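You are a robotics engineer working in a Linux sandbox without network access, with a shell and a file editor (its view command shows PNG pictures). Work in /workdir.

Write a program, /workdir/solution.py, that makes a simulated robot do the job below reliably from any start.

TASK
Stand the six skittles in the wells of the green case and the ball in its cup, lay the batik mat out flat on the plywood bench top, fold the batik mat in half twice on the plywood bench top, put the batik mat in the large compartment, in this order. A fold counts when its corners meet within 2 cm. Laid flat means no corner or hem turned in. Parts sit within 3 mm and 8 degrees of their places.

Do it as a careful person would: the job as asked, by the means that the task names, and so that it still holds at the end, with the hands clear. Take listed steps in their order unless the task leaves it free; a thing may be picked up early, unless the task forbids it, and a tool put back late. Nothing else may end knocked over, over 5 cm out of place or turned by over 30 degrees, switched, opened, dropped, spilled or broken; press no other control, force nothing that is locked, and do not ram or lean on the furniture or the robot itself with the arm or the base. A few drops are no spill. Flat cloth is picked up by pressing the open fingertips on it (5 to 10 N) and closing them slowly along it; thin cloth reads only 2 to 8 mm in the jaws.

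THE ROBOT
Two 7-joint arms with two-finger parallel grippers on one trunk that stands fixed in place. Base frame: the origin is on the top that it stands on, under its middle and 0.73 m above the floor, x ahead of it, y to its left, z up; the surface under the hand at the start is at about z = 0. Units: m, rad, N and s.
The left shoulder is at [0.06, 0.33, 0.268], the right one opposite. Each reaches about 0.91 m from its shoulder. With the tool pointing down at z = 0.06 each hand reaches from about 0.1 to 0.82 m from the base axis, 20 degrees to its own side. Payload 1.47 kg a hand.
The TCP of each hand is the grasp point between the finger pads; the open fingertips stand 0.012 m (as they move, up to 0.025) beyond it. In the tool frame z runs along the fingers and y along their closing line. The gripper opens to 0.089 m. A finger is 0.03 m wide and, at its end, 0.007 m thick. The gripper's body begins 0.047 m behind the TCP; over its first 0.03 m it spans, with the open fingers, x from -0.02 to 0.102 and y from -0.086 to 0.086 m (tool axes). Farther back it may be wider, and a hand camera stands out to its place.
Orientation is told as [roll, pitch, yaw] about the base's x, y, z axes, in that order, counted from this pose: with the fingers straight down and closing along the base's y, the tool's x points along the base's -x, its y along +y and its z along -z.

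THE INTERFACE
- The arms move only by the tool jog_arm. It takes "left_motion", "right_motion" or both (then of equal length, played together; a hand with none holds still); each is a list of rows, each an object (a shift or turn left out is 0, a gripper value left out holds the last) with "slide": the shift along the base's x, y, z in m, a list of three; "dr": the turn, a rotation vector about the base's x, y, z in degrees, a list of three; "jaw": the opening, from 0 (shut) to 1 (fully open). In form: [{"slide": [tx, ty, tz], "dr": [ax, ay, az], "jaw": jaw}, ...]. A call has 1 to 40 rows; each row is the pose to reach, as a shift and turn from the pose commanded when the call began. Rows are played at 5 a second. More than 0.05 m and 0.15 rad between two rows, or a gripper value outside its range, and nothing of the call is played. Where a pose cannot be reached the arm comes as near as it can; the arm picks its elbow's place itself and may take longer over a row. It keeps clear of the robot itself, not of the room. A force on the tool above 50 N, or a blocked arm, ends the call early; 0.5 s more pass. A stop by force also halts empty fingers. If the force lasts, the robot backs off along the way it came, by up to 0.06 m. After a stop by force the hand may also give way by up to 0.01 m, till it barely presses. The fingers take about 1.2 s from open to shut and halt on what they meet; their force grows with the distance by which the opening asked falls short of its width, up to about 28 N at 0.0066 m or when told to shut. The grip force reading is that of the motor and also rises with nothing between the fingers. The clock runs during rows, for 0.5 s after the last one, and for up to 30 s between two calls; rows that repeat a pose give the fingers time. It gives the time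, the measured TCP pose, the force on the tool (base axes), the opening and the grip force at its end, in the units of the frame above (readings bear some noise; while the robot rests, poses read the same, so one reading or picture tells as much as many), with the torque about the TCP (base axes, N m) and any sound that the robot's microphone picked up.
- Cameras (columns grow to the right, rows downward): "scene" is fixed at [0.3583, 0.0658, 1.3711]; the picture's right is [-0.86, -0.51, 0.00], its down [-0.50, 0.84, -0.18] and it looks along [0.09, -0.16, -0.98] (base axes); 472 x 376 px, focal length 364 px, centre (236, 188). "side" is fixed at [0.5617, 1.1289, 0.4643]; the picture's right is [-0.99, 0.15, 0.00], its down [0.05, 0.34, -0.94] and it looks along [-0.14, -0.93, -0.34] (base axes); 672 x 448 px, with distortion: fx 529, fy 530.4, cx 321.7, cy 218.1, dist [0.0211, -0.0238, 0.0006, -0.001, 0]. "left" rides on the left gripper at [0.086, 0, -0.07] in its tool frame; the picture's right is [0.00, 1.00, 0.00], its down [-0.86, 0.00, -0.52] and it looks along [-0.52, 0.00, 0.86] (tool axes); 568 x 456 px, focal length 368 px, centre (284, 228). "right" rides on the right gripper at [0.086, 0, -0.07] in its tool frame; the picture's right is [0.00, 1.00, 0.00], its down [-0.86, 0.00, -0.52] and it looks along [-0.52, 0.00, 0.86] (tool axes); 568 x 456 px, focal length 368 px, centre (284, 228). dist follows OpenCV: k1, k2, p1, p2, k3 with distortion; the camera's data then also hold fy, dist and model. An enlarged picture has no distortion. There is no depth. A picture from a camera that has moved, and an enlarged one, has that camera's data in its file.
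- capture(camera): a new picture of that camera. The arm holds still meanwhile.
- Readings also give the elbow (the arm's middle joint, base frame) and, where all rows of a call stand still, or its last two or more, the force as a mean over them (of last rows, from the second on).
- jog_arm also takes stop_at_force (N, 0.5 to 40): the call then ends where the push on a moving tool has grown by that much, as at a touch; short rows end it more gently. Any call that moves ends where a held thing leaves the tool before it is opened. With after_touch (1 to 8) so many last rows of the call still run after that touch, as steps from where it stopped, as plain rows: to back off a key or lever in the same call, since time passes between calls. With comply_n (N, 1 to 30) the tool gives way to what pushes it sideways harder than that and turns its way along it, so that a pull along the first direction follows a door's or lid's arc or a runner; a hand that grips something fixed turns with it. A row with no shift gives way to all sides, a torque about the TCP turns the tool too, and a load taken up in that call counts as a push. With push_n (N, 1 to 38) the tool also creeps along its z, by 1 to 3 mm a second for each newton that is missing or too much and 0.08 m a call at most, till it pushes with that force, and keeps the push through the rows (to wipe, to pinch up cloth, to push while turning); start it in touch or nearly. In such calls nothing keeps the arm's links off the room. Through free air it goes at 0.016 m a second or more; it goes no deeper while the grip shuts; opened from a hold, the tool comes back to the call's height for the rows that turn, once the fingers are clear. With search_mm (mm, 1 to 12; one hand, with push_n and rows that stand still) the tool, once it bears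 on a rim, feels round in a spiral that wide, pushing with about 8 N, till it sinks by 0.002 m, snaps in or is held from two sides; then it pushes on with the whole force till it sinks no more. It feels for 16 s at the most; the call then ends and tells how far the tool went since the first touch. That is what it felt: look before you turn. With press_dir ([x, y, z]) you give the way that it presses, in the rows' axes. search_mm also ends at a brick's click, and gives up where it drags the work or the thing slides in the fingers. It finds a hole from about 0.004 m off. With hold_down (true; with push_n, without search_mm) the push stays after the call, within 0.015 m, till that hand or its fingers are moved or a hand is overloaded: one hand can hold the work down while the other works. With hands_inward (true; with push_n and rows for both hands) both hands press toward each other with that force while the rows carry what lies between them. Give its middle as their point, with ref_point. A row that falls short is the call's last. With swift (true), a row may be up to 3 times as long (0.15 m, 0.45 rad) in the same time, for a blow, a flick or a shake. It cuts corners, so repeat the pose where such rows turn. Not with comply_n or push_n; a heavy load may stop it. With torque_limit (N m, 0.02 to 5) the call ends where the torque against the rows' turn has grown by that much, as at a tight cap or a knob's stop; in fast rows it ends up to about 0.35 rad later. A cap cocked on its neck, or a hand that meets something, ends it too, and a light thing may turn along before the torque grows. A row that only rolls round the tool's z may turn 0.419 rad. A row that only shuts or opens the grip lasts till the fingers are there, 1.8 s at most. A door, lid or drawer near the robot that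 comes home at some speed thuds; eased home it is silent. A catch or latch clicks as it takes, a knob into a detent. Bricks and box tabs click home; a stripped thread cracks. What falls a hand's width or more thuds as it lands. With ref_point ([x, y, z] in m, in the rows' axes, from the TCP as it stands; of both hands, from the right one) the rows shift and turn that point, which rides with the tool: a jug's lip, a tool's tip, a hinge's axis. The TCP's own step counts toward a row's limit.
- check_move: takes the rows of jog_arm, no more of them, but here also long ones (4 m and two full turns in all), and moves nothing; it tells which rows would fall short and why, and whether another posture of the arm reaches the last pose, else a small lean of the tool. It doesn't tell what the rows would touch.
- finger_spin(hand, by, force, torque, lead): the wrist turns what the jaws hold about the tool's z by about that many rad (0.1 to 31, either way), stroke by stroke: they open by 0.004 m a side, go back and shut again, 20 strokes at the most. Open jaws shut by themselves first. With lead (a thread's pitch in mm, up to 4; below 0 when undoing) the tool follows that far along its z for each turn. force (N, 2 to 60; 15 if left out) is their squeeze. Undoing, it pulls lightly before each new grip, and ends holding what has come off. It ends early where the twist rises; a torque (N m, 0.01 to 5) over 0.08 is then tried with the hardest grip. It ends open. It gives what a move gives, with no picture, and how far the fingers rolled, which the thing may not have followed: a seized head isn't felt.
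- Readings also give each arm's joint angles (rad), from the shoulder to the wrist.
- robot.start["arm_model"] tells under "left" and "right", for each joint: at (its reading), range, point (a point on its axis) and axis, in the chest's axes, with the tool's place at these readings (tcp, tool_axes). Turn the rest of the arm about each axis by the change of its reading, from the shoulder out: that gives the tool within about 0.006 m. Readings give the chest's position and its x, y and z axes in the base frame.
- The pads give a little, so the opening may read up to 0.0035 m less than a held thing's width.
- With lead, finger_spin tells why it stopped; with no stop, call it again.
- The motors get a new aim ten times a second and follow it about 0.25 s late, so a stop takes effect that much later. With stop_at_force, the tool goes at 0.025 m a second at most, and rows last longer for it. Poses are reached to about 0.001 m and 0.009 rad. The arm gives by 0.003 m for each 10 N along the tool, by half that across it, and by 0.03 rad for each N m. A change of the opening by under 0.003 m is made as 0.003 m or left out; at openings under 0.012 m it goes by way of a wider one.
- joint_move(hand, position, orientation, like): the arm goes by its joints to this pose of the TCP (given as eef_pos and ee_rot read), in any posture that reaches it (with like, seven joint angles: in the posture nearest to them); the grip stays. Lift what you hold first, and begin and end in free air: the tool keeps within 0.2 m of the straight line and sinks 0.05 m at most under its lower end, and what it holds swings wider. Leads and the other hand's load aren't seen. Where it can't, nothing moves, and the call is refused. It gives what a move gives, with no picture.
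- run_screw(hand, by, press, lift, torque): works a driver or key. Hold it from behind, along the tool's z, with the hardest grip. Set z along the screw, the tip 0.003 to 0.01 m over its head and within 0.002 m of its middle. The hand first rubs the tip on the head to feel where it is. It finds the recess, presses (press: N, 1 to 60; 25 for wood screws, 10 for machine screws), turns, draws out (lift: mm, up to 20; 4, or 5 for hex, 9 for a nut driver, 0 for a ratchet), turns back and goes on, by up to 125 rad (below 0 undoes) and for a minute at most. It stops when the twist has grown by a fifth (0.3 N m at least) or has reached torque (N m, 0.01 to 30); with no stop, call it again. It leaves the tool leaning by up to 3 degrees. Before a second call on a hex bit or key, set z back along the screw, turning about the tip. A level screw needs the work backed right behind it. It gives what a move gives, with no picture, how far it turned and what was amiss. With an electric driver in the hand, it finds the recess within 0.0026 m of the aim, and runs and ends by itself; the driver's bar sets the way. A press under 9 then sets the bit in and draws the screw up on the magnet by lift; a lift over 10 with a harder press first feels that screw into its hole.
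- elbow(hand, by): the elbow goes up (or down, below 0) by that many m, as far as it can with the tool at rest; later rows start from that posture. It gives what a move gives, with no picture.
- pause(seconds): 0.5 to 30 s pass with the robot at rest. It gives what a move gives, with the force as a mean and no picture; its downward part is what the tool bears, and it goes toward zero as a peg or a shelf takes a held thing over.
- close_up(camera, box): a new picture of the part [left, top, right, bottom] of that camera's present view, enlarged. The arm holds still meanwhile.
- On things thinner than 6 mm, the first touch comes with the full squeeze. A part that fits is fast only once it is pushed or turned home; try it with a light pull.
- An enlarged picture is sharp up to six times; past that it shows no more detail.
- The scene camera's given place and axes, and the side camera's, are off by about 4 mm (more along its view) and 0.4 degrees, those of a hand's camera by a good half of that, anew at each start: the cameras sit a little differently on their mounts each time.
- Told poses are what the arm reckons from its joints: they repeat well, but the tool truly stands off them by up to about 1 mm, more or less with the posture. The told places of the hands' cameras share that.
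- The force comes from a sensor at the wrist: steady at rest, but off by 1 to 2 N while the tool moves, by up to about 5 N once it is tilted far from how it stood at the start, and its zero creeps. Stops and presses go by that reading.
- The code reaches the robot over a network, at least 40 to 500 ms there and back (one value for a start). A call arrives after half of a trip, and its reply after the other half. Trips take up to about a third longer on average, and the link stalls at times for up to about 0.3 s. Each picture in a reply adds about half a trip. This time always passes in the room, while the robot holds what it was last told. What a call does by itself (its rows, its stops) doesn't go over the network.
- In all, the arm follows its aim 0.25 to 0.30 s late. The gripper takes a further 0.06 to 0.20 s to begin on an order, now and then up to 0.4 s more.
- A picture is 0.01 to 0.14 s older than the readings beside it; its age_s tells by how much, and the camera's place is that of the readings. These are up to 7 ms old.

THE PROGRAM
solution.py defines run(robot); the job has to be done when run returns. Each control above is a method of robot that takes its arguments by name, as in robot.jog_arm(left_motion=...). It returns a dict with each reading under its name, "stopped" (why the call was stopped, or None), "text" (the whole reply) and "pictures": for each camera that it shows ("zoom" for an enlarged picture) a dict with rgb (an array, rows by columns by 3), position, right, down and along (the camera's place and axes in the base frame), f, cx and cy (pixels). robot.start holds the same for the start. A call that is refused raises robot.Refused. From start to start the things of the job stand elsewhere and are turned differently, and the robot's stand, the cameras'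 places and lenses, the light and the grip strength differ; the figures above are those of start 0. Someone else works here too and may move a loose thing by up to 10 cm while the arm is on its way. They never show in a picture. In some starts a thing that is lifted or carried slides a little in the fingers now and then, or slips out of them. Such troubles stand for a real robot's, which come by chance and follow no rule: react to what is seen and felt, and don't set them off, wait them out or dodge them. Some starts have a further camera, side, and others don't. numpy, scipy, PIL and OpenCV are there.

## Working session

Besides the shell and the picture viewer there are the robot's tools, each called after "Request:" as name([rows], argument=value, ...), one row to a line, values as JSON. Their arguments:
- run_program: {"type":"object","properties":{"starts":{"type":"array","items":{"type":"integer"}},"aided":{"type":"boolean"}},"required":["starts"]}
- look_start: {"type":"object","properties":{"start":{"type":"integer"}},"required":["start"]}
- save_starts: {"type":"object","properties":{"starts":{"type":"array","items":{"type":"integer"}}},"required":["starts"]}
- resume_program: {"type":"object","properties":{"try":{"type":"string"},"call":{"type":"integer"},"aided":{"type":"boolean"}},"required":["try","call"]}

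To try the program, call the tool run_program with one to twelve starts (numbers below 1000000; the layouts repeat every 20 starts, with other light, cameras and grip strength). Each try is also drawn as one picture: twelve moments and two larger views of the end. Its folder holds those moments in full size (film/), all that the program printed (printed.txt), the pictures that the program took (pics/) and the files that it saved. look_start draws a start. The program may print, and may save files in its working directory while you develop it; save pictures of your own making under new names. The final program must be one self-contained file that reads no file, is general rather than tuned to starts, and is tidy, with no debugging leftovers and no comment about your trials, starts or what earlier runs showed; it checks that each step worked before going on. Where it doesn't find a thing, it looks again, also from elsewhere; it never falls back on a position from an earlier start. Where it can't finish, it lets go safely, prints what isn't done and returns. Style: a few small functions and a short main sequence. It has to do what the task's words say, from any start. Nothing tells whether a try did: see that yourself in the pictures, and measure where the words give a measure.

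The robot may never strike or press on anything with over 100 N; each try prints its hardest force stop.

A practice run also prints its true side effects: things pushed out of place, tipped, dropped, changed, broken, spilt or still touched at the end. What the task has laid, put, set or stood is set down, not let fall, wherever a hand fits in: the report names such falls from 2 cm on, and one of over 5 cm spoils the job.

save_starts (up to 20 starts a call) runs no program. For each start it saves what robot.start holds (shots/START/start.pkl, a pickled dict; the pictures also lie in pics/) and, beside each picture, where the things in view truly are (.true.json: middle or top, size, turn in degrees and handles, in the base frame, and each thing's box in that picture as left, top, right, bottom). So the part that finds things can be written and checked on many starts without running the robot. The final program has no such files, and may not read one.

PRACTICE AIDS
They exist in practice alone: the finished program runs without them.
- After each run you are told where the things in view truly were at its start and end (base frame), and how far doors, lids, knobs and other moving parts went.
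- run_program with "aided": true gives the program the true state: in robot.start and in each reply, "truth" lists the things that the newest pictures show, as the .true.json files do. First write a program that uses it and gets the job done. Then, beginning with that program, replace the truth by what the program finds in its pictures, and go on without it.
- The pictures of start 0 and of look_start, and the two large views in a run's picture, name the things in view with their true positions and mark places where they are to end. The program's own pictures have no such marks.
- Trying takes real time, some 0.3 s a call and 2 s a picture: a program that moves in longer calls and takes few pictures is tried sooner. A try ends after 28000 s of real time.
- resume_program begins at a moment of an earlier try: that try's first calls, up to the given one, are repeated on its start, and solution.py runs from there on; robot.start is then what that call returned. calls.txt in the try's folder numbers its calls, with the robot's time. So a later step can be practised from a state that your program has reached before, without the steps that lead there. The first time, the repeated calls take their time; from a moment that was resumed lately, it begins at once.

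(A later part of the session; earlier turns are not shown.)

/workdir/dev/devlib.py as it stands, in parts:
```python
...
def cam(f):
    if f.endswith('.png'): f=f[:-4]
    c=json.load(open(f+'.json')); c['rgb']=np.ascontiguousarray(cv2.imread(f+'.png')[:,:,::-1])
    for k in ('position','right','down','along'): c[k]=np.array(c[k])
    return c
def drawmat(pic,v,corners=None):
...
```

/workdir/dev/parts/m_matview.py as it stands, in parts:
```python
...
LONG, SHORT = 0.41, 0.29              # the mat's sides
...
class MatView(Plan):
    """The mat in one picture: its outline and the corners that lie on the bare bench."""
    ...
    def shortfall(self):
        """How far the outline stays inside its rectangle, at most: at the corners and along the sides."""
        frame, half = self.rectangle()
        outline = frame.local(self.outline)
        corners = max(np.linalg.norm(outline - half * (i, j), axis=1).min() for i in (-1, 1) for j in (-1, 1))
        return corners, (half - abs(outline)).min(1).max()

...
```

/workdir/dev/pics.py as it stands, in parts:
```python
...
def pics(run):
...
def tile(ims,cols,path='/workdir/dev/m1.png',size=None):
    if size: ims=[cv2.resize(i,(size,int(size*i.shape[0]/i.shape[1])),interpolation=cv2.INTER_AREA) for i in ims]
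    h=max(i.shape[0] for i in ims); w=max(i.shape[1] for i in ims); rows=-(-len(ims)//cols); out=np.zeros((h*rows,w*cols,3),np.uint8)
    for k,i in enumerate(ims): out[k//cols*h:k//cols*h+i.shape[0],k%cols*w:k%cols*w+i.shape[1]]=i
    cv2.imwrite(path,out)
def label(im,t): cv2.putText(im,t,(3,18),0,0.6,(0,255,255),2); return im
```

```bash
cd /workdir; cat dev/parts/p_fold.py dev/parts/z_dev.py dev/main_cloth.py dev/main_x5.py dev/main_kit.py
```

```text
class Folding(Spreading):
    """Folding the flat mat and putting it away."""

    def sides(self, view):
        """The mat's rectangle, with ahead as near as can be to that of the site."""
        frame, half = view.rectangle()
        return Frame(frame.origin, frame.ahead * np.sign(frame.ahead @ self.site.ahead)), half

    def turn_over(self, pinches, targets, find, low=0.033, sweep=0.04):
        """Take the mat at {hand: pinch} and lay those spots over onto {hand: spot}."""
        rig = self.rig
        guessed = {hand: pinch.spot.tip for hand, pinch in pinches.items()}
        self.take(pinches, find)
        targets = {hand: Spot(targets[hand].tip + pinch.spot.tip - guessed[hand], targets[hand].inward) for hand, pinch in pinches.items()}
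        starts = {hand: rig.place(hand)[:2] for hand in pinches}

        def arc(*stations):
            waypoints = [{} for _ in stations]
            for hand, pinch in pinches.items():
                end = Pinch(targets[hand], -pinch.camera, -pinch.skew)
                end = (end.place + (LANDING * pinch.depth - end.depth + end.width / 2) * end.across, end.axes())
                for waypoint, (share, height) in zip(waypoints, stations):
                    waypoint[hand] = (at(starts[hand] + share * (end[0] - starts[hand]), low + height * gap(end[0], starts[hand])), end[1])
            return waypoints

        self.carry(*arc((0.2, 0.24), (0.5, 0.47), (0.72, 0.38)), step=0.025)
        for hand, target in targets.items():
            seen = find(MatView(rig.picture(hand), target.tip, 0.13), target)
            log("target", hand, target.tip, "->", seen and seen.tip, seen and np.degrees(wrap(bearing(seen.inward) - bearing(target.inward))))
            if seen is not None:
                targets[hand] = Spot(seen.tip, target.inward)
        self.carry(*arc((0.9, 0.22), (1.0, 0.05), (1.0, 0.0)), step=0.02)
        true_mat("held"); rig.picture("right")
        rig.jaws(dict.fromkeys(pinches, 0.02))
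        rig.go({hand: (rig.place(hand) + at(sweep * pinch.across, 0.004), None) for hand, pinch in pinches.items()}, step=0.01)
        self.held.clear()
        rig.rise(pinches, SAFE_Z)
        rig.park(*pinches)

    def fold_lengthwise(self, view):
        """Lay one long edge onto the other."""
        frame, (short, long) = self.sides(view)
        def corner(ahead, left):
            return Spot(frame(ahead * short, left * long), -ahead * frame.ahead - left * frame.left)
        def flaws(way):
            return -sum(view.spot(corner(way, s).tip).score for s in (1, -1))
        way = min((1, -1), key=flaws)
        self.turn_over({hand: Pinch(corner(way, s), way, -s * way * np.pi / 4, 0.026) for hand, s in SIDE.items()},
                       {hand: corner(-way, s) for hand, s in SIDE.items()}, MatView.match)

    def fold_across(self, view):
        """Lay the right end of the folded mat onto its left end."""
        frame, (_, long) = self.sides(view)
        self.turn_over({"right": Pinch(Spot(frame(0, -long), frame.left), -1, depth=(0.026, 0.026, 0.034)[DEV["start"] % 3])},
                       {"right": Spot(frame(0, long), -frame.left)}, MatView.match_side, 0.042, (0.04, 0.001, 0.04)[DEV["start"] % 3])

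    def put_away(self, view, place):
        """Take the folded mat by its last crease and lay it along the frame `place`."""
        rig, arm = self.rig, self.rig.arms["left"]
        frame, (_, long) = view.rectangle()
        inward = frame.left * np.sign(frame.left @ self.site.left)
        pinch = Pinch(Spot(frame.origin - long * inward, inward), -1, depth=0.04)
        self.take({"left": pinch}, MatView.match_side)
        drawn = place.ahead * np.sign(place.ahead @ (arm.shoulder[:2] - place.origin))
        pinch.camera = min((1, -1), key=lambda c: abs(arm.twist(place.origin, bearing(-drawn) + c * RIGHT_ANGLE)))
        def over(along, z):
            return {"left": arm.leaning(at(place.origin + along * drawn, z), pinch.axes(-drawn))}
        self.carry({"left": (at(frame.origin + 0.06 * inward, 0.2), None)}, {"left": (at(frame.origin + 0.06 * inward, 0.32), None)})
        self.carry(over(-long - 0.01, 0.32), over(-long - 0.01, 2 * long + 0.005))
        self.carry(over(-long + 0.04, 2 * long - 0.035), over(long - 0.03, 0.045), step=0.025)
        self.let_go("left")
        rig.park("left")

# ================================================================ DEV
import pickle, os
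np.set_printoptions(precision=3, suppress=True, linewidth=170)
DEV = {"n": 0, "truth": None, "rig": None}
def log(*a): print("  ", *a)
_order = Rig.order
def _dev_order(self, name, **k):
    DEV["n"] += 1
    r = _order(self, name, **k)
    if r.get("truth"): DEV["truth"] = r["truth"]
    if "left_eef_pos" in r:
        hs = [h for h in HANDS if h + "_motion" in k or k.get("hand") == h]
        extra = [l for l in r["text"].split("\n") if not l.startswith(("left_", "right_", "chest", "clock", "left joints", "right joints", "truth", "hardest", "stops so"))]
        print(f"#{DEV['n']} t{r['clock']} {name[:5]}", *[f"{h[0].upper()} {np.round(r[h+'_eef_pos'],3)} r{np.degrees(r[h+'_ee_rot']).round().astype(int)} F{r[h+'_ft_force']} o{r[h+'_opening']*1000:.1f} c{self.arms[h].clearance(self.joints(h)):.2f} s{self.arms[h].swivel(self.joints(h)):.1f}" for h in hs], *extra)
    elif r.get("pictures"): print(f"#{DEV['n']} pic {k}")
    return r
Rig.order = _dev_order
def dev_rig(robot, start=None):
    if "arm_model" not in robot.start or "chest position" not in robot.start:
        base = pickle.load(open(f"/workdir/shots/{start or int(os.getcwd().split('start')[-1]) % 20}/start.pkl", "rb"))
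        robot.start.setdefault("arm_model", base["arm_model"]); robot.start.setdefault("chest position", base["chest position"])
    if "scene" not in robot.start.setdefault("pictures", {}): robot.start["pictures"]["scene"] = robot.capture(camera="scene")["pictures"]["scene"]
    if "left_eef_pos" not in robot.start: robot.start.update({k: v for k, v in robot.pause(seconds=0.5).items() if k != "pictures"})
    DEV["truth"] = robot.start.get("truth"); DEV["start"] = int(os.getcwd().split("start")[-1]) if "start" in os.getcwd() else 0
    return Rig(robot)
def true_mat(tag=""):
    for t in DEV["truth"] or []:
        if "mat" in t["name"]:
            print("   MAT", tag, t["own_corners"], "open", t["lies_open"], "top", t["top_z"], {k: v for k, v in t.items() if k not in ("name", "own_corners", "lies_open", "top_z", "corners", "centre", "box")}); return np.array(t["own_corners"])
def show(view, tag=""):
    log(tag, "area %.4f" % getattr(view, "area", 0), "whole", getattr(view, "whole", None), [(c.tip.round(3).tolist(), round(np.degrees(bearing(c.inward))), round(c.score, 2), bool(c.alone)) for c in view.corners]); true_mat()
def zoom(rig, cam, p, r):
    c = rig.scene if cam == "scene" else DEV.setdefault("side", None) or rig.picture("side")
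    if cam == "side": DEV["side"] = c
    (u, v), w = project(c, np.array(p, float)), c["f"] * r / ((np.array(p) - c["position"]) @ c["along"])
    H, W = c["rgb"].shape[:2]
    return rig.order("close_up", camera=cam, box=[int(max(0, u - w * W / H)), int(max(0, v - w)), int(min(W, u + w * W / H)), int(min(H, v + w))])["pictures"]["zoom"]
def main(robot):
    import traceback, sys
    with open("log.txt", "w", buffering=1) as f:
        out, sys.stdout = sys.stdout, f
        try: note = work(robot)
        except Exception as e: traceback.print_exc(file=f); note = repr(e)
        sys.stdout = out
    print(note)
run = main
def true_compartment():
    import json
    t = [t for t in json.load(open(f"/workdir/shots/{DEV['start'] % 20}/pics/000_scene.true.json"))["things"] if "compartment" in t["name"]][0]
    return Frame(t["top"][:2], heading(np.radians(t["yaw"])))
def shape(view, tag):
    f, half = view.rectangle(); c = true_mat(tag)
    log(tag, "sides", 2 * half, "area %.4f" % view.area, "short", np.round(view.shortfall(), 4), "corner gaps", None if c is None else np.sort([gap(a, b) for a in c for b in c])[4::2].round(3))
def true_parts(kit, near=None):
    T = DEV["truth"] or []
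    for t in T:
        if "case" in t["name"] and near is None: print("   CASE", t["centre"], t["yaw"])
        if ("skittle" in t["name"] or "ball" in t["name"]) and (gap(t["centre"][:2], near[:2]) < 0.02 if near is not None else t["tilt"] > 1 and "ball" not in t["name"]):
            print("   TRUE", t["name"], t["centre"], "tilt", t["tilt"], t["foot_top_z"], near)
def work(robot):
    rig = dev_rig(robot)
    rig.park("right", "left"); mat = Folding(rig); notes = []
    while rig.now["clock"] < 400 and len(notes) < 9:
        try:
            view = mat.look(radius=0.27 if notes else 0.2); shape(view, "look")
            if not view.lies_flat():
                notes.append("E" if any(mat.edge_pinches(*e) for e in view.long_edges()) else "S"); mat.spread(view); continue
            notes.append(f"flat@{rig.now['clock']:.0f}")
            for fold in (mat.fold_lengthwise, mat.fold_across):
                fold(view); view = mat.look(view.middle); shape(view, "fold"); c = true_mat()
                notes.append(str(np.sort([gap(a, b) for a in c for b in c])[4::2].round(3)[[1, 5][len(notes) > 0 and fold == mat.fold_across]]))
            break
        except Trouble as t:
            log("Trouble", t); notes.append("T:" + str(t)[:60])
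            try: mat.set_down()
            except Trouble as t: log("Trouble", t); notes.append("TT:" + str(t)[:60]); break
    return " ".join(notes)
def work(robot):
    rig = dev_rig(robot); DEV["start"] = 11
    mat = Folding(rig)
    view = mat.look(mat.site.origin); shape(view, "flat")
    mat.fold_lengthwise(view)
    view = mat.look(view.middle); shape(view, "fold1"); zoom(rig, "side", at(view.middle, 0), 0.12); log("call", DEV["n"])
    mat.fold_across(view)
    view = mat.look(view.middle); shape(view, "fold2"); zoom(rig, "side", at(view.middle, 0), 0.1); log("call", DEV["n"])
    mat.put_away(view, true_compartment())
    view = mat.look(true_compartment().origin, 0.18); shape(view, "packed"); zoom(rig, "side", at(view.middle, 0), 0.12)
def work(robot):
    rig = dev_rig(robot); kit = Kit(rig); notes = []
    kit.survey(); kit.calibrate()
    for _ in range(10):
        try: kit.step()
        except Trouble as t:
            log("Trouble", t); notes.append(str(t)[:40]); rig.jaws({"left": 0.045})
            if len(notes) > 2: break
        kit.survey()
        if kit.done(): notes.append("done"); break
    return f"{notes} t={rig.now['clock']}"
```

```bash
cd /workdir; cat dev/parts/e_caseview.py dev/parts/f_kit.py; cat dev/ed.py dev/pics.py dev/devlib.py dev/lg.sh dev/last.sh dev/seq.py
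```

```text
# ---------------------------------------------------------------- seeing the case

FLOOR_Z, WELL_Z, CUP_Z, RIM_Z = 0.004, 0.018, 0.0133, 0.023
WELLS = np.array([(-0.105, -0.1224), (-0.07, -0.0804), (-0.035, -0.1224), (0, -0.0804), (0.035, -0.1224), (0.07, -0.0804)])
CUP, COMPARTMENT = np.array([0.1063, -0.1183]), np.array([0, 0.049])
HALF_CASE, DIVIDER = np.array([0.1335, 0.1485]), -0.0517
BALL_RADIUS = 0.016
CIRCLE = heading(np.linspace(0, 2 * np.pi, 48, endpoint=False)).T


def rail(a, b):
    return np.linspace(at(a, RIM_Z), at(b, RIM_Z), 60)


def hoop(middle, radius, z):
    return np.c_[middle + radius * CIRCLE, np.full(len(CIRCLE), z)]


CORNERS = HALF_CASE * [(1, 1), (-1, 1), (-1, -1), (1, -1)]
WALLS = np.vstack([*map(rail, CORNERS, np.roll(CORNERS, 1, 0)), rail((-HALF_CASE[0], DIVIDER), (HALF_CASE[0], DIVIDER))])
RIDGES = np.vstack([WALLS, hoop(CUP, 0.0123, CUP_Z), *(hoop(well, 0.0143, WELL_Z) for well in WELLS)])


class Shape:
    """A turned part: its radius at each height over its foot, and where the fingers take it."""

    def __init__(self, heights, radii, grip, depth):
        self.heights = np.arange(0, heights[-1], 0.002)
        self.radii, self.grip = np.interp(self.heights, heights, radii), grip
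        self.in_hand = np.array([0, 0, FINGERTIP - depth])

    def skin(self, extra=0.0):
        return np.vstack([hoop(0, radius + extra, z) for z, radius in zip(self.heights, self.radii)])

    def outline(self, eye, margin):
        """Pairs of points just outside and inside the outline that is seen from eye."""
        outer, inner = self.skin(margin), self.skin(-margin)
        shares = (self.heights - eye[2]) / (outer[:, 2:] - eye[2])
        rays = eye[:2] + shares[..., None] * (outer[:, None, :2] - eye[:2])
        clear = (np.linalg.norm(rays, axis=2) - self.radii).min(1) > 0.8 * margin
        return outer[clear], inner[clear]


SKITTLE = Shape((0, 0.002, 0.032, 0.039, 0.046, 0.052, 0.056, 0.065, 0.071, 0.074),
                (0.0115, 0.012, 0.012, 0.011, 0.0087, 0.0067, 0.006, 0.0083, 0.0075, 0.002), 0.065, 0.011)
BALL = Shape(BALL_RADIUS * (1 - np.cos(np.linspace(0, np.pi, 30))), BALL_RADIUS * np.sin(np.linspace(0, np.pi, 30)), BALL_RADIUS, 0.006)


class CaseView:
    """The case and its parts in one picture."""

    def __init__(self, picture):
        self.picture = picture
        self.scale = picture["f"] / picture["position"][2]
        u, v, light = tints(picture)
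        self.green = np.clip((u - v - 0.22) / 0.24, 0, 1) * (v < 0.2)
        self.red = np.clip((v - u - 0.1) / 0.6, 0, 1) * (u < 0)
        self.warm = np.clip((0.33 - u) / 0.24, 0, 1)
        self.glow = np.maximum(picture["rgb"][..., 0] - 1.05 * picture["rgb"][..., 2], 0)
        shade = np.log(cv2.GaussianBlur(picture["rgb"][..., 1].astype(np.float32), (0, 0), 0.7) + 8)
        shade *= cv2.medianBlur(self.green.astype(np.float32), 3) > 0.4
        self.ridges = np.clip(cv2.morphologyEx(shade, cv2.MORPH_TOPHAT, disc(0.003 * self.scale + 0.5)) / 0.2, 0, 1)

    def soft(self, image, blur):
        return cv2.GaussianBlur(image.astype(np.float32), (0, 0), blur * self.scale)

    def read(self, image, points, error=None):
        return sample(image, project(self.picture if error is None else remount(self.picture, error), points))

    def blobs(self, mask, z):
        """The places and areas of the patches of a mask, the largest first."""
        _, _, stats, middles = cv2.connectedComponentsWithStats(mask.astype(np.uint8))
        order = 1 + np.argsort(-stats[1:, 4])
        return [(on_level(self.picture, middles[i], z), stats[i, 4] / self.scale ** 2) for i in order]

    def rough_case(self):
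        """The case's outline as a frame, still turned by any number of right angles; or None."""
        mask = cv2.morphologyEx((self.green > 0.6).astype(np.uint8), cv2.MORPH_OPEN, disc(1))
        outlines = cv2.findContours(mask, cv2.RETR_EXTERNAL, cv2.CHAIN_APPROX_SIMPLE)[0]
        outline = max(outlines, key=cv2.contourArea, default=None)
        if outline is None or cv2.contourArea(cv2.convexHull(outline)) < 0.04 * self.scale ** 2:
            return None
        middle, _, angle = cv2.minAreaRect(np.float32(on_level(self.picture, outline[:, 0], RIM_Z) * 1000))
        return Frame(np.array(middle) / 1000, heading(np.radians(angle)))

    def fit_case(self, guesses):
        """The case's frame near the best of the guesses, or None if its ridges aren't there."""
        def match(image, case):
            return np.nansum(self.read(image, case.world(RIDGES)))
        image = self.soft(self.ridges, 0.0025)
        shifts = np.arange(-0.016, 0.017, 0.004)
        case = max((guess.moved((x, y, 0)) for guess in guesses for x in shifts for y in shifts), key=lambda c: match(image, c))
        for blur in (0.0025, 0.0008):
            image = self.soft(self.ridges, blur)
            case = case.moved(climb(lambda x: match(image, case.moved(x)), np.zeros(3), blur * np.array([1, 1, 8])))
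        ridges, green = (self.read(image, case.world(RIDGES)) for image in (self.ridges, self.green))
        self.quality = np.nansum(ridges) / max(np.nansum(green), 80)
        return case if self.quality > 0.4 else None

    def fit_part(self, shape, foot, blur=0.003):
        """Where an upright part has its foot, near the given place and at its height; and how well it shows."""
        def contrast(image, place):
            shift = at(place, foot[2])
            return np.nansum(np.maximum(self.read(image, inner + shift) - self.read(image, outer + shift), 0)) / len(inner)
        colour = self.red if shape is BALL else self.warm
        for image, margin in ((self.soft(colour, blur), blur), (self.soft(self.glow, 0.0005), 0.0007)):
            outer, inner = shape.outline(self.picture["position"] - foot, margin)
            foot = at(climb(lambda place: contrast(image, place), foot[:2], margin), foot[2])
        outer, inner = shape.outline(self.picture["position"] - foot, 0.0025)
        return foot, contrast(colour, foot[:2])

    def find_ball(self):
        """Where the ball lies, or None."""
        for place, area in self.blobs(self.red > 0.6, 0.022)[:1]:
            foot, score = self.fit_part(BALL, at(place, FLOOR_Z + 0.002))
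            if area > 3e-4 and score > 0.5:
                return foot[:2]

    def find_skittles(self, case):
        """The feet of the skittles that stand in the case."""
        rim = project(self.picture, case.world(WALLS)).astype(np.int32)
        inside = cv2.fillConvexPoly(np.zeros(self.warm.shape, np.uint8), cv2.convexHull(rim), 1)
        wooden = cv2.morphologyEx((self.red > 0.6).astype(np.uint8), cv2.MORPH_OPEN, disc(0.006 * self.scale)) == 0
        depth = self.soft(ndimage.distance_transform_edt(inside * wooden * (self.warm > 0.5)) / self.scale, 0.002)
        feet = []
        for place, _ in self.blobs((depth > 0.006) & (depth == ndimage.maximum_filter(depth, int(0.03 * self.scale))), 0.03):
            foot, score = self.fit_part(SKITTLE, at(place, FLOOR_Z))
            log("skittle", case.local(foot[:2]), round(score, 2))
            if score > 0.62 and all(gap(foot[:2], other) > 0.02 for other in feet):
                feet.append(foot[:2])
        return feet


def calibrate(views, case):
    """The case's frame and the error in a hand camera's mounting that fit pictures from several sides."""
    x = np.zeros(6)
    for blur in (0.003, 0.0015, 0.0008):
        images = [view.soft(view.ridges, blur) for view in views]
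        def match(x):
            points = case.moved(x[:3]).world(RIDGES)
            return sum(np.nansum(view.read(image, points, x[3:])) for view, image in zip(views, images))
        x = climb(match, x, blur * np.array([1, 1, 5, 1, 1, 1]))
    return case.moved(x[:3]), x[3:]


# ---------------------------------------------------------------- the skittles and the ball

HAND_CAMERA, CAMERA_VIEW = np.array([0.086, 0, -0.07]), np.array([-0.517, 0, 0.856])


def hand_clearance(pose, width, points):
    """How far points stay from the fingers, the gripper's body and its camera."""
    local = (points - pose[0]) @ pose[1]
    local[:, 1] = abs(local[:, 1])
    boxes = np.array([[(-0.015, width / 2, -1), (0.015, width / 2 + 0.007, FINGERTIP)],
                      [(-0.013, width / 2, -1), (0.013, width / 2 + 0.017, FINGERTIP - 0.012)],
                      [(-0.013, 0, -1), (0.013, 0.062, -0.022)],
                      [(-0.022, 0, -1), (0.022, 0.06, -0.046)],
                      [(-0.04, 0, -1), (0.04, 0.06, -0.075)],
                      [(0.065, 0, -1), (0.102, 0.03, -0.046)]])
    boxes[2:, 0, 1] = -1
    return np.maximum(boxes[:, None, 0] - local, local - boxes[:, None, 1]).max(2).min()


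def distance_to_path(point, a, b):
    return gap(point, a + np.clip((point - a) @ (b - a) / max((b - a) @ (b - a), 1e-9), 0, 1) * (b - a))


class Kit:
    """Standing the skittles in their wells and the ball in its cup, with the left hand."""

    def __init__(self, rig):
        self.rig, self.arm = rig, rig.arms["left"]
        self.case, self.skittles, self.ball, self.in_hand = None, [], None, None

    def survey(self):
        """Find the case, and the parts in its frame, with the scene camera."""
        rig = self.rig
        rig.park(*HANDS)
        for _ in range(3):
            rough = CaseView(rig.picture("scene")).rough_case()
            view = rough and CaseView(rig.close_up(rough.origin, 0.22))
            rough = view and view.rough_case()
            case = rough and view.fit_case([rough.moved((0, 0, k * RIGHT_ANGLE)) for k in range(4)])
            if case:
                skittles, ball = view.find_skittles(case), view.find_ball()
                self.case, self.skittles = case, [case.local(foot) for foot in skittles]
                self.ball = None if ball is None else case.local(ball)
                log("survey", case.origin, np.degrees(bearing(case.ahead)), view.quality, np.round(self.skittles, 4).tolist(), self.ball); true_parts(self)
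                return
        raise Trouble("the case is not to be seen")

    def look(self):
        """A picture from the hand, which also tells where exactly the case stands."""
        view = CaseView(self.rig.picture("left"))
        case = view.fit_case([self.case])
        log("look", view.quality, case and ((case.origin - self.case.origin) * 1000, np.degrees(wrap(bearing(case.ahead) - bearing(self.case.ahead)))))
        if case is None:
            raise Trouble("the case is no longer where it was")
        self.case = case
        return view

    def calibrate(self):
        """Look at the wells from three sides, to learn how the hand's and the scene camera truly sit."""
        rig, rough, views = self.rig, self.case, []
        target = at(self.case(0, -0.06), RIM_Z)
        for side in (-1.6, 0.0, 1.6):
            axes = tool(self.arm.outward(target) + side, 0.25, self.arm.outward(target))
            for _ in range(3):
                place, axes = self.arm.leaning(target - axes @ (HAND_CAMERA + 0.24 * CAMERA_VIEW), axes)
            rig.travel({"left": (place, axes)})
            views.append(self.look())
        self.case, rig.errors["left"] = calibrate(views, self.case)
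        scene_axes = np.array([rig.scene[axis] for axis in ("right", "down", "along")])
        rig.errors["scene"] = scene_axes @ at(self.case.origin - rough.origin, 0)
        log("calibrated", self.case.origin, np.degrees(bearing(self.case.ahead)), rig.errors["left"] * 1000, rig.errors["scene"] * 1000)

    def free_wells(self):
        return [well for well in WELLS if all(gap(well, skittle) > 0.009 for skittle in self.skittles)]

    def loose_skittles(self):
        return [skittle for skittle in self.skittles if all(gap(well, skittle) > 0.009 for well in WELLS)]

    def ball_in_cup(self):
        return self.ball is not None and gap(self.ball, CUP) < 0.008

    def route(self, foot, target):
        """The way for a part, in the case's frame, and the height its foot needs on it."""
        entry = np.array([target[0], DIVIDER + 0.02])
        others = [s for s in self.skittles + [self.ball] if s is not None and gap(s, foot) > 0.006]
        room = min((distance_to_path(s, *leg) for s in others for leg in ((foot, entry), (entry, target))), default=1)
        return ([entry, target], RIM_Z + 0.012) if room > 0.031 else ([target], 0.095)

    def ball_grip(self, foot, skittles):
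        """The tool's axes that leave most room round the ball at this foot, and that room."""
        floor = np.vstack([hoop(foot, radius, FLOOR_Z) for radius in np.arange(0.01, 0.045, 0.004)])
        walls = np.vstack([WALLS + at((x, y), z) for x in (-0.0015, 0.0015) for y in (-0.0015, 0.0015) for z in (0.001, -0.008)])
        things = self.case.world(np.vstack([floor, walls, *(SKITTLE.skin(0.003)[::5] + at(s, FLOOR_Z) for s in skittles)]))
        centre = at(self.case(*foot), FLOOR_Z + BALL_RADIUS + 0.005 * (gap(foot, CUP) < 0.005))
        choices = []
        for side in np.radians(np.arange(-140, 141, 7)):
            axes = self.arm.leaning(centre + 0.04 * UP, tool(self.arm.outward(centre) + side))[1]
            choices.append((min(hand_clearance((centre - axes @ BALL.in_hand, axes), 0.037, things), 0.006) - 3e-4 * abs(side), axes))
        return max(choices, key=lambda choice: choice[0])[::-1]

    def pose(self, shape, foot, z, axes):
        """The hand's pose when the part in it has its foot at a place in the case's frame."""
        return {"left": (at(self.case(*foot), z + shape.grip) - axes @ self.in_hand, axes)}

    def foot(self, shape):
        """Where the foot of the part in the hand is now."""
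        place, axes = self.rig.pose("left")
        return place + axes @ self.in_hand - shape.grip * UP

    def learn_foot(self, shape, foot):
        self.in_hand = self.in_hand + (foot - self.foot(shape)) @ self.rig.pose("left")[1]

    def holds(self, shape):
        width = 2 * np.interp(shape.grip, shape.heights, shape.radii)
        return width - 0.008 < self.rig.opening("left") < width + 0.004

    def pick(self, shape, foot, axes):
        """Take the part that stands at foot, as the hand's camera finds it."""
        rig, self.in_hand = self.rig, shape.in_hand
        rig.travel(self.pose(shape, foot, 0.115 - shape.grip, axes), {"left": [self.pose(shape, foot, FLOOR_Z, axes)["left"]]}, 0.07)
        seen, score = self.look().fit_part(shape, at(self.case(*foot), FLOOR_Z))
        log("pick", (self.case.local(seen[:2]) - foot) * 1000, score, seen)
        if score < 0.6 or gap(seen[:2], self.case(*foot)) > 0.012:
            raise Trouble("a part is no longer where it was")
        foot = self.case.local(seen[:2])
        rig.go(self.pose(shape, foot, 0.03, axes), step=0.01, width=0.037 if shape is BALL else 0.034)
        if not rig.move(self.pose(shape, foot, FLOOR_Z, axes), stop_at_force=6):
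            raise Trouble("the fingers met something beside a part")
        rig.jaws({"left": 0.0}, rows=5, rest=2)
        if not self.holds(shape):
            raise Trouble("a part was not caught")
        self.learn_foot(shape, seen)
        log("in hand", self.in_hand * 1000)
        return foot

    def carry(self, shape, *waypoints):
        self.rig.go(*waypoints, step=0.025)
        if not self.holds(shape):
            raise Trouble("a part slipped out of the fingers")

    def seat(self, shape, target, rest_z, axes):
        """Lower the held part into its place, aiming by the hand's camera, and let go."""
        rig = self.rig
        for attempt in range(5):
            self.carry(shape, self.pose(shape, target, RIM_Z + 0.004, axes))
            seen, score = self.look().fit_part(shape, self.foot(shape), 0.0015)
            log("held", (seen - self.foot(shape)) * 1000, "tool", (seen - self.foot(shape)) @ axes * 1000, round(score, 2), "lean", round(np.degrees(np.arccos(-axes[2, 2])))); true_parts(self, self.foot(shape))
            if score > 0.35:
                self.learn_foot(shape, seen)
            self.carry(shape, self.pose(shape, target, WELL_Z + 0.004, axes))
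            rig.move(self.pose(shape, target, rest_z - 0.001, axes), step=0.002, stop_at_force=4)
            log("short by", (self.foot(shape) - at(self.case(*target), rest_z)) * 1000)
            if self.foot(shape)[2] < rest_z + 0.008:
                rig.jaws({"left": rig.opening("left") + (0.006 if shape is BALL else 0.012)}, rest=1)
                return rig.go({"left": (rig.place("left") + 0.04 * UP, None)}, step=0.02)
            self.learn_foot(shape, at(self.foot(shape), WELL_Z - 0.001))
        raise Trouble("a part would not go into its place")

    def stand_skittle(self, well):
        foot = min(self.loose_skittles(), key=lambda s: (self.route(s, well)[1], gap(s, (0.13, 0.05))))
        stops, z = self.route(foot, well)
        far = at(max(self.case(*foot), self.case(*well), key=self.arm.radius), z + SKITTLE.grip)
        axes = self.arm.leaning(far, tool(self.arm.outward(far)))[1]
        foot = self.pick(SKITTLE, foot, axes)
        self.carry(SKITTLE, *(self.pose(SKITTLE, stop, z, axes) for stop in (foot, *stops)))
        self.seat(SKITTLE, well, FLOOR_Z, axes)

    def cup_ball(self):
        (first, a), (last, b) = (self.ball_grip(foot, self.skittles) for foot in (self.ball, CUP))
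        log("ball room", a, b)
        foot = self.pick(BALL, self.ball, first)
        self.carry(BALL, self.pose(BALL, foot, 0.09, first), self.pose(BALL, CUP, 0.09, last))
        self.seat(BALL, CUP, 0.008, last)

    def step(self):
        """Put one more part in its place; the ball goes last, unless the next skittle would bar its cup."""
        if len(self.skittles) < len(WELLS) or self.ball is None:
            raise Trouble("a part is missing")
        wells = self.free_wells()
        if not self.ball_in_cup():
            if not wells or self.ball_grip(CUP, self.skittles + wells[:1])[1] < self.ball_grip(CUP, [])[1] - 0.001:
                return self.cup_ball()
        self.stand_skittle(wells[0])

    def done(self):
        return not self.free_wells() and self.ball_in_cup()
def sub(path,*pairs):
    path='/workdir/dev/'+path; s=open(path).read()
    for a,b in pairs:
        assert a in s,(path,a[:60]); s=s.replace(a,b)
    open(path,'w').write(s)
def cut(path,start,end,new):
    path='/workdir/dev/'+path; s=open(path).read(); i=s.index(start); j=s.index(end,i+1) if end else len(s); open(path,'w').write(s[:i]+new+s[j:])
"""pics(run): list of (call index, file, following log lines)"""
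from devlib import *
def pics(run):
    L=open(run+'/log.txt').read().split('\n'); files=sorted(f for f in glob.glob(run+'/pics/*.png') if '/000_' not in f)
    idx=[i for i,l in enumerate(L) if l.startswith('#') and ' pic ' in l]
    out=[]
    for i,f in zip(idx,files[len(files)-len(idx):]):
        j=i+1
        while j<len(L) and not L[j].startswith('#'): j+=1
        out.append((f,L[i:j]))
    return out
def tile(ims,cols,path='/workdir/dev/m1.png',size=None):
    if size: ims=[cv2.resize(i,(size,int(size*i.shape[0]/i.shape[1])),interpolation=cv2.INTER_AREA) for i in ims]
    h=max(i.shape[0] for i in ims); w=max(i.shape[1] for i in ims); rows=-(-len(ims)//cols); out=np.zeros((h*rows,w*cols,3),np.uint8)
    for k,i in enumerate(ims): out[k//cols*h:k//cols*h+i.shape[0],k%cols*w:k%cols*w+i.shape[1]]=i
    cv2.imwrite(path,out)
def label(im,t): cv2.putText(im,t,(3,18),0,0.6,(0,255,255),2); return im
import json, glob, os, pickle, sys
for _f in sorted(glob.glob('/workdir/dev/parts/[a-y]_*.py')): exec(compile(open(_f).read(),_f,'exec'))
np.set_printoptions(precision=4,suppress=True,linewidth=170)
from mont import mont
def cam(f):
    if f.endswith('.png'): f=f[:-4]
    c=json.load(open(f+'.json')); c['rgb']=np.ascontiguousarray(cv2.imread(f+'.png')[:,:,::-1])
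    for k in ('position','right','down','along'): c[k]=np.array(c[k])
    return c
def drawmat(pic,v,corners=None):
    im=cv2.remap(pic['rgb'],v.pixels,None,cv2.INTER_LINEAR)[:,:,::-1].copy()
    px=lambda p:tuple(int(round(t)) for t in (p-v.origin)/v.cell)
    if v.outline is not None:
        cv2.polylines(im,[np.array([px(p) for p in v.outline])],True,(0,255,0),1)
    im=im[::-1].copy(); H=im.shape[0]; fl=lambda p:(px(p)[0],H-1-px(p)[1])
    for c in (v.corners if corners is None else corners):
        cv2.circle(im,fl(c.tip),4,(0,0,255),1); cv2.line(im,fl(c.tip),fl(c.tip-0.02*c.inward),(0,0,255),1)
        cv2.putText(im,'%.2f %d'%(c.score,c.alone),fl(c.tip-0.03*c.inward),0,0.45,(0,0,255),1)
    return im
def log(*a): print("  ",*a)
class FakeRig:
    def __init__(s,start): s.arms={h:Arm(start,h) for h in HANDS}; s.scene=start['pictures']['scene']
def start(n): return pickle.load(open(f'/workdir/shots/{n}/start.pkl','rb'))
#!/bin/bash
# lg.sh run : condensed log
grep -v "^   site" $1/log.txt | grep -E "^   [ a-zM][a-zA]|stopped|leant|Trouble|flat" | sed -e 's/ {}//; s/\[\[/[/; s/\]\]/]/; s/0\.\([0-9]\)/.\1/g; s/, /,/g; s/np.float64//g' | cut -c1-${W:-230}
#!/bin/bash
# last.sh [cols] [scale] : print the newest run and tile its pictures
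cd /workdir; R=$(ls -d runs/* | tail -1); echo $R; sed -e 's/ {}//; s/0\.\([0-9]\)/.\1/g; s/, /,/g; s/; the commanded.*//' $R/log.txt | cut -c1-${W:-220}
python3 dev/mont.py dev/m1.png ${1:-3} ${2:-1} $(ls $R/pics/*.png | grep -v /000_ | tail -${N:-12}); date
import sys,re,ast,numpy as np
for d in sys.argv[1:]:
    out=[]; hand={}; L=open(d+'/log.txt').read().split('\n'); C=None
    for i,l in enumerate(L):
        if l.startswith('   MAT'): C=np.array(ast.literal_eval(l[l.index('[['):l.index(']]')+2]))
        if l.startswith('   take'):
            p=np.array([float(x) for x in re.findall(r'-?\d+\.\d*',l.split('->')[1].split(']')[0])]); w=l.split()
            dd=np.linalg.norm(C[:,:2]-p,axis=1); k=np.argsort(dd)
            out.append(f"{w[1][0].upper()}{k[0]}:{dd[k[0]]*100:.0f}"+(f"+{k[1]}:{dd[k[1]]*100:.0f}" if dd[k[1]]<0.06 else '')+('*' if w[-1]=='True' and float(w[-2])>0.8 else ''))
        if l.startswith('   tail'): out.append('t%.0f'%(100*float(l.split()[-1])))
        if l.startswith('   span'): out.append('<%.0f>'%(1000*float(l.split()[-1])))
        if l.startswith('   look'): out.append('|open%s|'%L[i-1].split('open')[1].split()[0])
        if 'Trouble' in l: out.append('TROUBLE')
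    print(d.split('start')[-1],' '.join(out))
```

View /workdir/start0/pics/000_scene.png

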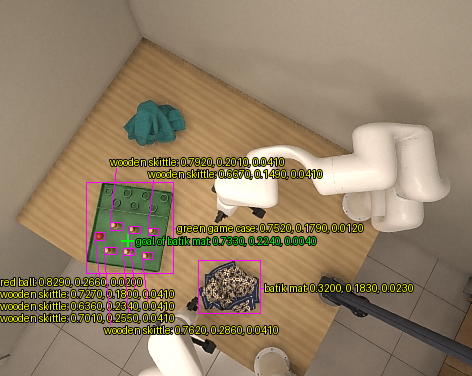

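View /workdir/dev/m1.png

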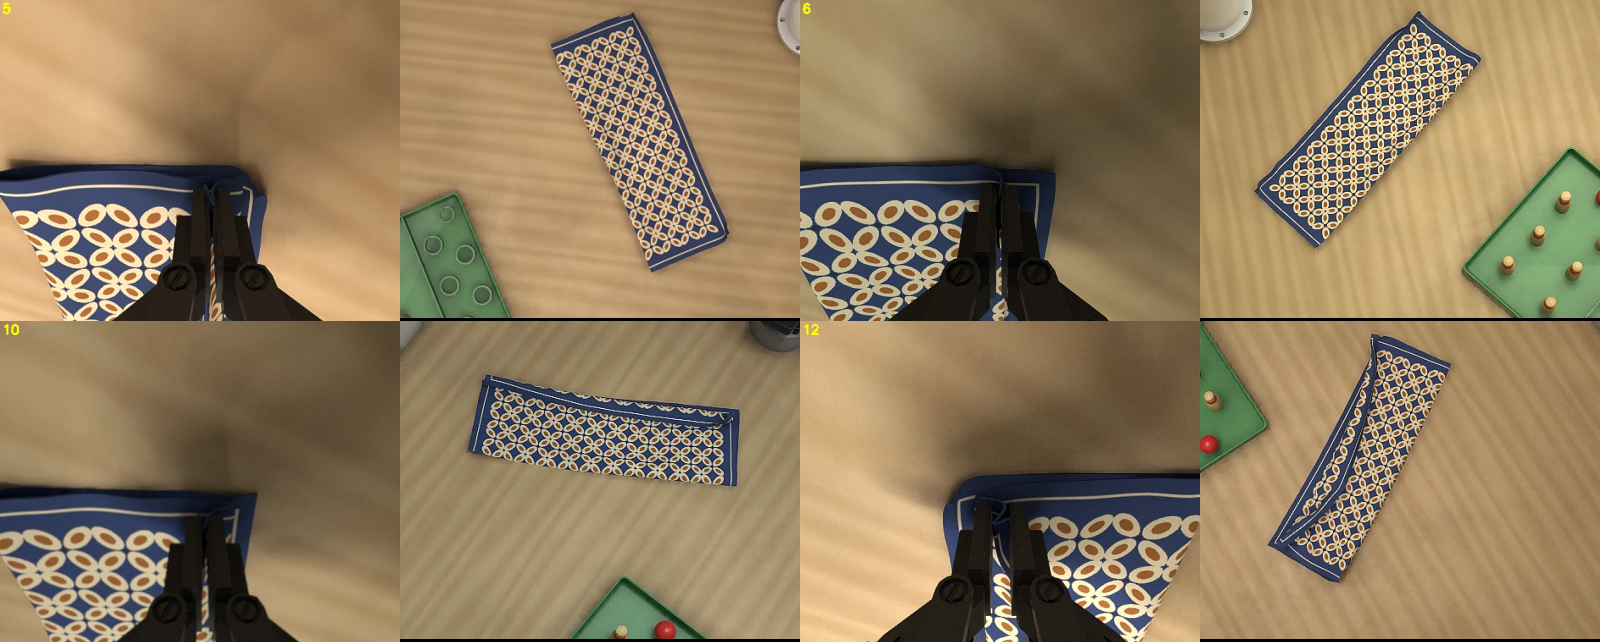

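```bash
cd /workdir; python3 dev/seq.py runs/017_start*; ls -ld --time-style=full-iso runs/01[6-9]_start1* runs/020_start10 | cut -c24-; cat > dev/t.py <<'E'
from pics import *
import re
ims=[]
for run in sorted(glob.glob('/workdir/runs/017_start*')):
    for f,L in pics(run):
        if any(l.startswith('   look') for l in L):
            m=[l for l in L if l.startswith('   MAT')][0]; op=float(m.split('open')[1].split()[0])
            if op<0.88: continue
            C=np.array(eval(m[m.index('[['):m.index(']]')+2])); p=cam(f); v=MatView(p,C[:,:2].mean(0),0.27)
            ims.append(label(drawmat(p,v),f"{run.split('start')[1]} {op} {np.round(v.shortfall(),3)} a{v.area/LONG/SHORT:.3f}"))
print(len(ims)); tile(ims[:20],5,size=380)
E
cd dev; python3 t.py
```

```text
0 |open0.24| L3:0 t39 R1:0* <456> L0:1* <356> |open0.93| L0:0* t46 R2:0* <478> <479> t44 L0:1 <477> <476> t47 R2:1 <479> <479> t46 L0:1* <479> R1:0* <386> |open0.94| R2:0* t44 L0:2 <478> <479> t47 R2:1* <479> <478> t45 L0:1 <477> <477> t45 R2:0* <474> <474> t45 L0:1 L0:2 <466> <467> TROUBLE
1 |open0.28| R2:0* t44 L0:0* <479> R1:0* TROUBLE TROUBLE
10 |open0.22| L2:4 t34 R3:5 t41 L1:0* <456> L2:1* <395> |open0.89| L1:1* R0:1* R0:1* <393> |open0.99| L2:1* R3:1* L2:2* R3:5
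12 |open0.25| L1:1 t39 R0:1 <446> R3:0* <363> |open0.69| L2:0* R3:1* <380> |open0.98| L1:0* R0:0* <395> |open0.99| L1:1* R0:0* R3:6
2 |open0.24| L3:1 t41 R1:0* <467> R2:1* <341> t43 L0:3 <475> L3:0* <366> |open0.43| L0:0* t41 R2:4 <436> <439> t34 L0:1* t45 R2:1 <479> <479> t45 L0:1 <479> <480> t44 R2:1* <479> <478> TROUBLE
3 |open0.22| L1:3 t35 R0:0* t47 L2:0* <478> L1:0* <373> |open0.97| L2:0* t45 R0:0* <478> <479> t46 L2:0 <479> <478> t46 R0:0* <479> <479> t46 L2:0 <478> <479> t46 R0:0* <479> <479> TROUBLE
4 |open0.21| R1:0+2:4 t32 L0:1* t47 R2:0* <480> L3:0* <387> |open0.98| L3:1* R2:0* <385> |open0.98| L0:0* R1:0* L0:2* <381> |open0.99| R2:1* t45 L0:4 <467> L3:0* <385> |open0.42| R2:2 t41 L0:0* <467> L3:0* <374>
5 |open0.27| L2:15 t31 R0:4 t45 L2:0* <479> L1:0* <386> |open0.93| L2:0* R3:0 <379> |open0.99| L1:0* R0:1* R3:4
6 |open0.24| R1:4 t37 L0:0* <458> R1:1* <387> |open0.98| L0:0* R1:0* <383> |open0.98| L3:0* R2:0* <381> |open0.98| L0:0* R1:0* R1:7
7 |open0.22| L3:0 t41 R1:0* <479> R2:0* <352> |open0.97| R2:0* t42 L0:6 <450> <450> t41 R2:0* <459> <455> t45 L0:0* <479> <478> t46 R2:0* <480> <480> t40 L0:3 <427> <429> TROUBLE
8 |open0.21| L1:0+2:5 t36 R0:0* <396> |open0.45| L2:1+1:2* L2:1+1:3 t43 R3:0* <480> R0:1* <385> |open0.96| L1:1* R0:0* <380> |open0.98| L1:1* R0:0* <389> |open0.97| L1:1* R0:0* <390> |open0.93| L1:1* R0:0* <393> |open0.94| L1:1* R0:0* <395>
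9 |open0.22| L3:0* t45 R1:0* <479> L0:1* <377> |open0.99| L0:0* R1:0* <384> |open0.98| L0:1* R1:0* <395> |open0.97| L0:1* R1:0* <396> |open0.93| L0:1* R1:0* <395> |open0.94| L0:1* R1:0* <398> |open0.93| L0:1 R1:1* <391> |open0.96| L0:1* R1:1* <396> |open0.95| L0:1 R1:0* <398>
t 4096 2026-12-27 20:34:31.299449867 +0000 runs/016_start11
t 4096 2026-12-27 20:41:56.563468648 +0000 runs/017_start1
t 4096 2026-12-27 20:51:23.823492574 +0000 runs/017_start10
t 4096 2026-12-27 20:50:54.027491317 +0000 runs/017_start12
t 4096 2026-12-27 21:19:54.071564709 +0000 runs/018_start11
t 4096 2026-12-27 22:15:25.579705227 +0000 runs/019_start1
t 4096 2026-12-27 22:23:12.071724902 +0000 runs/020_start10
29
```

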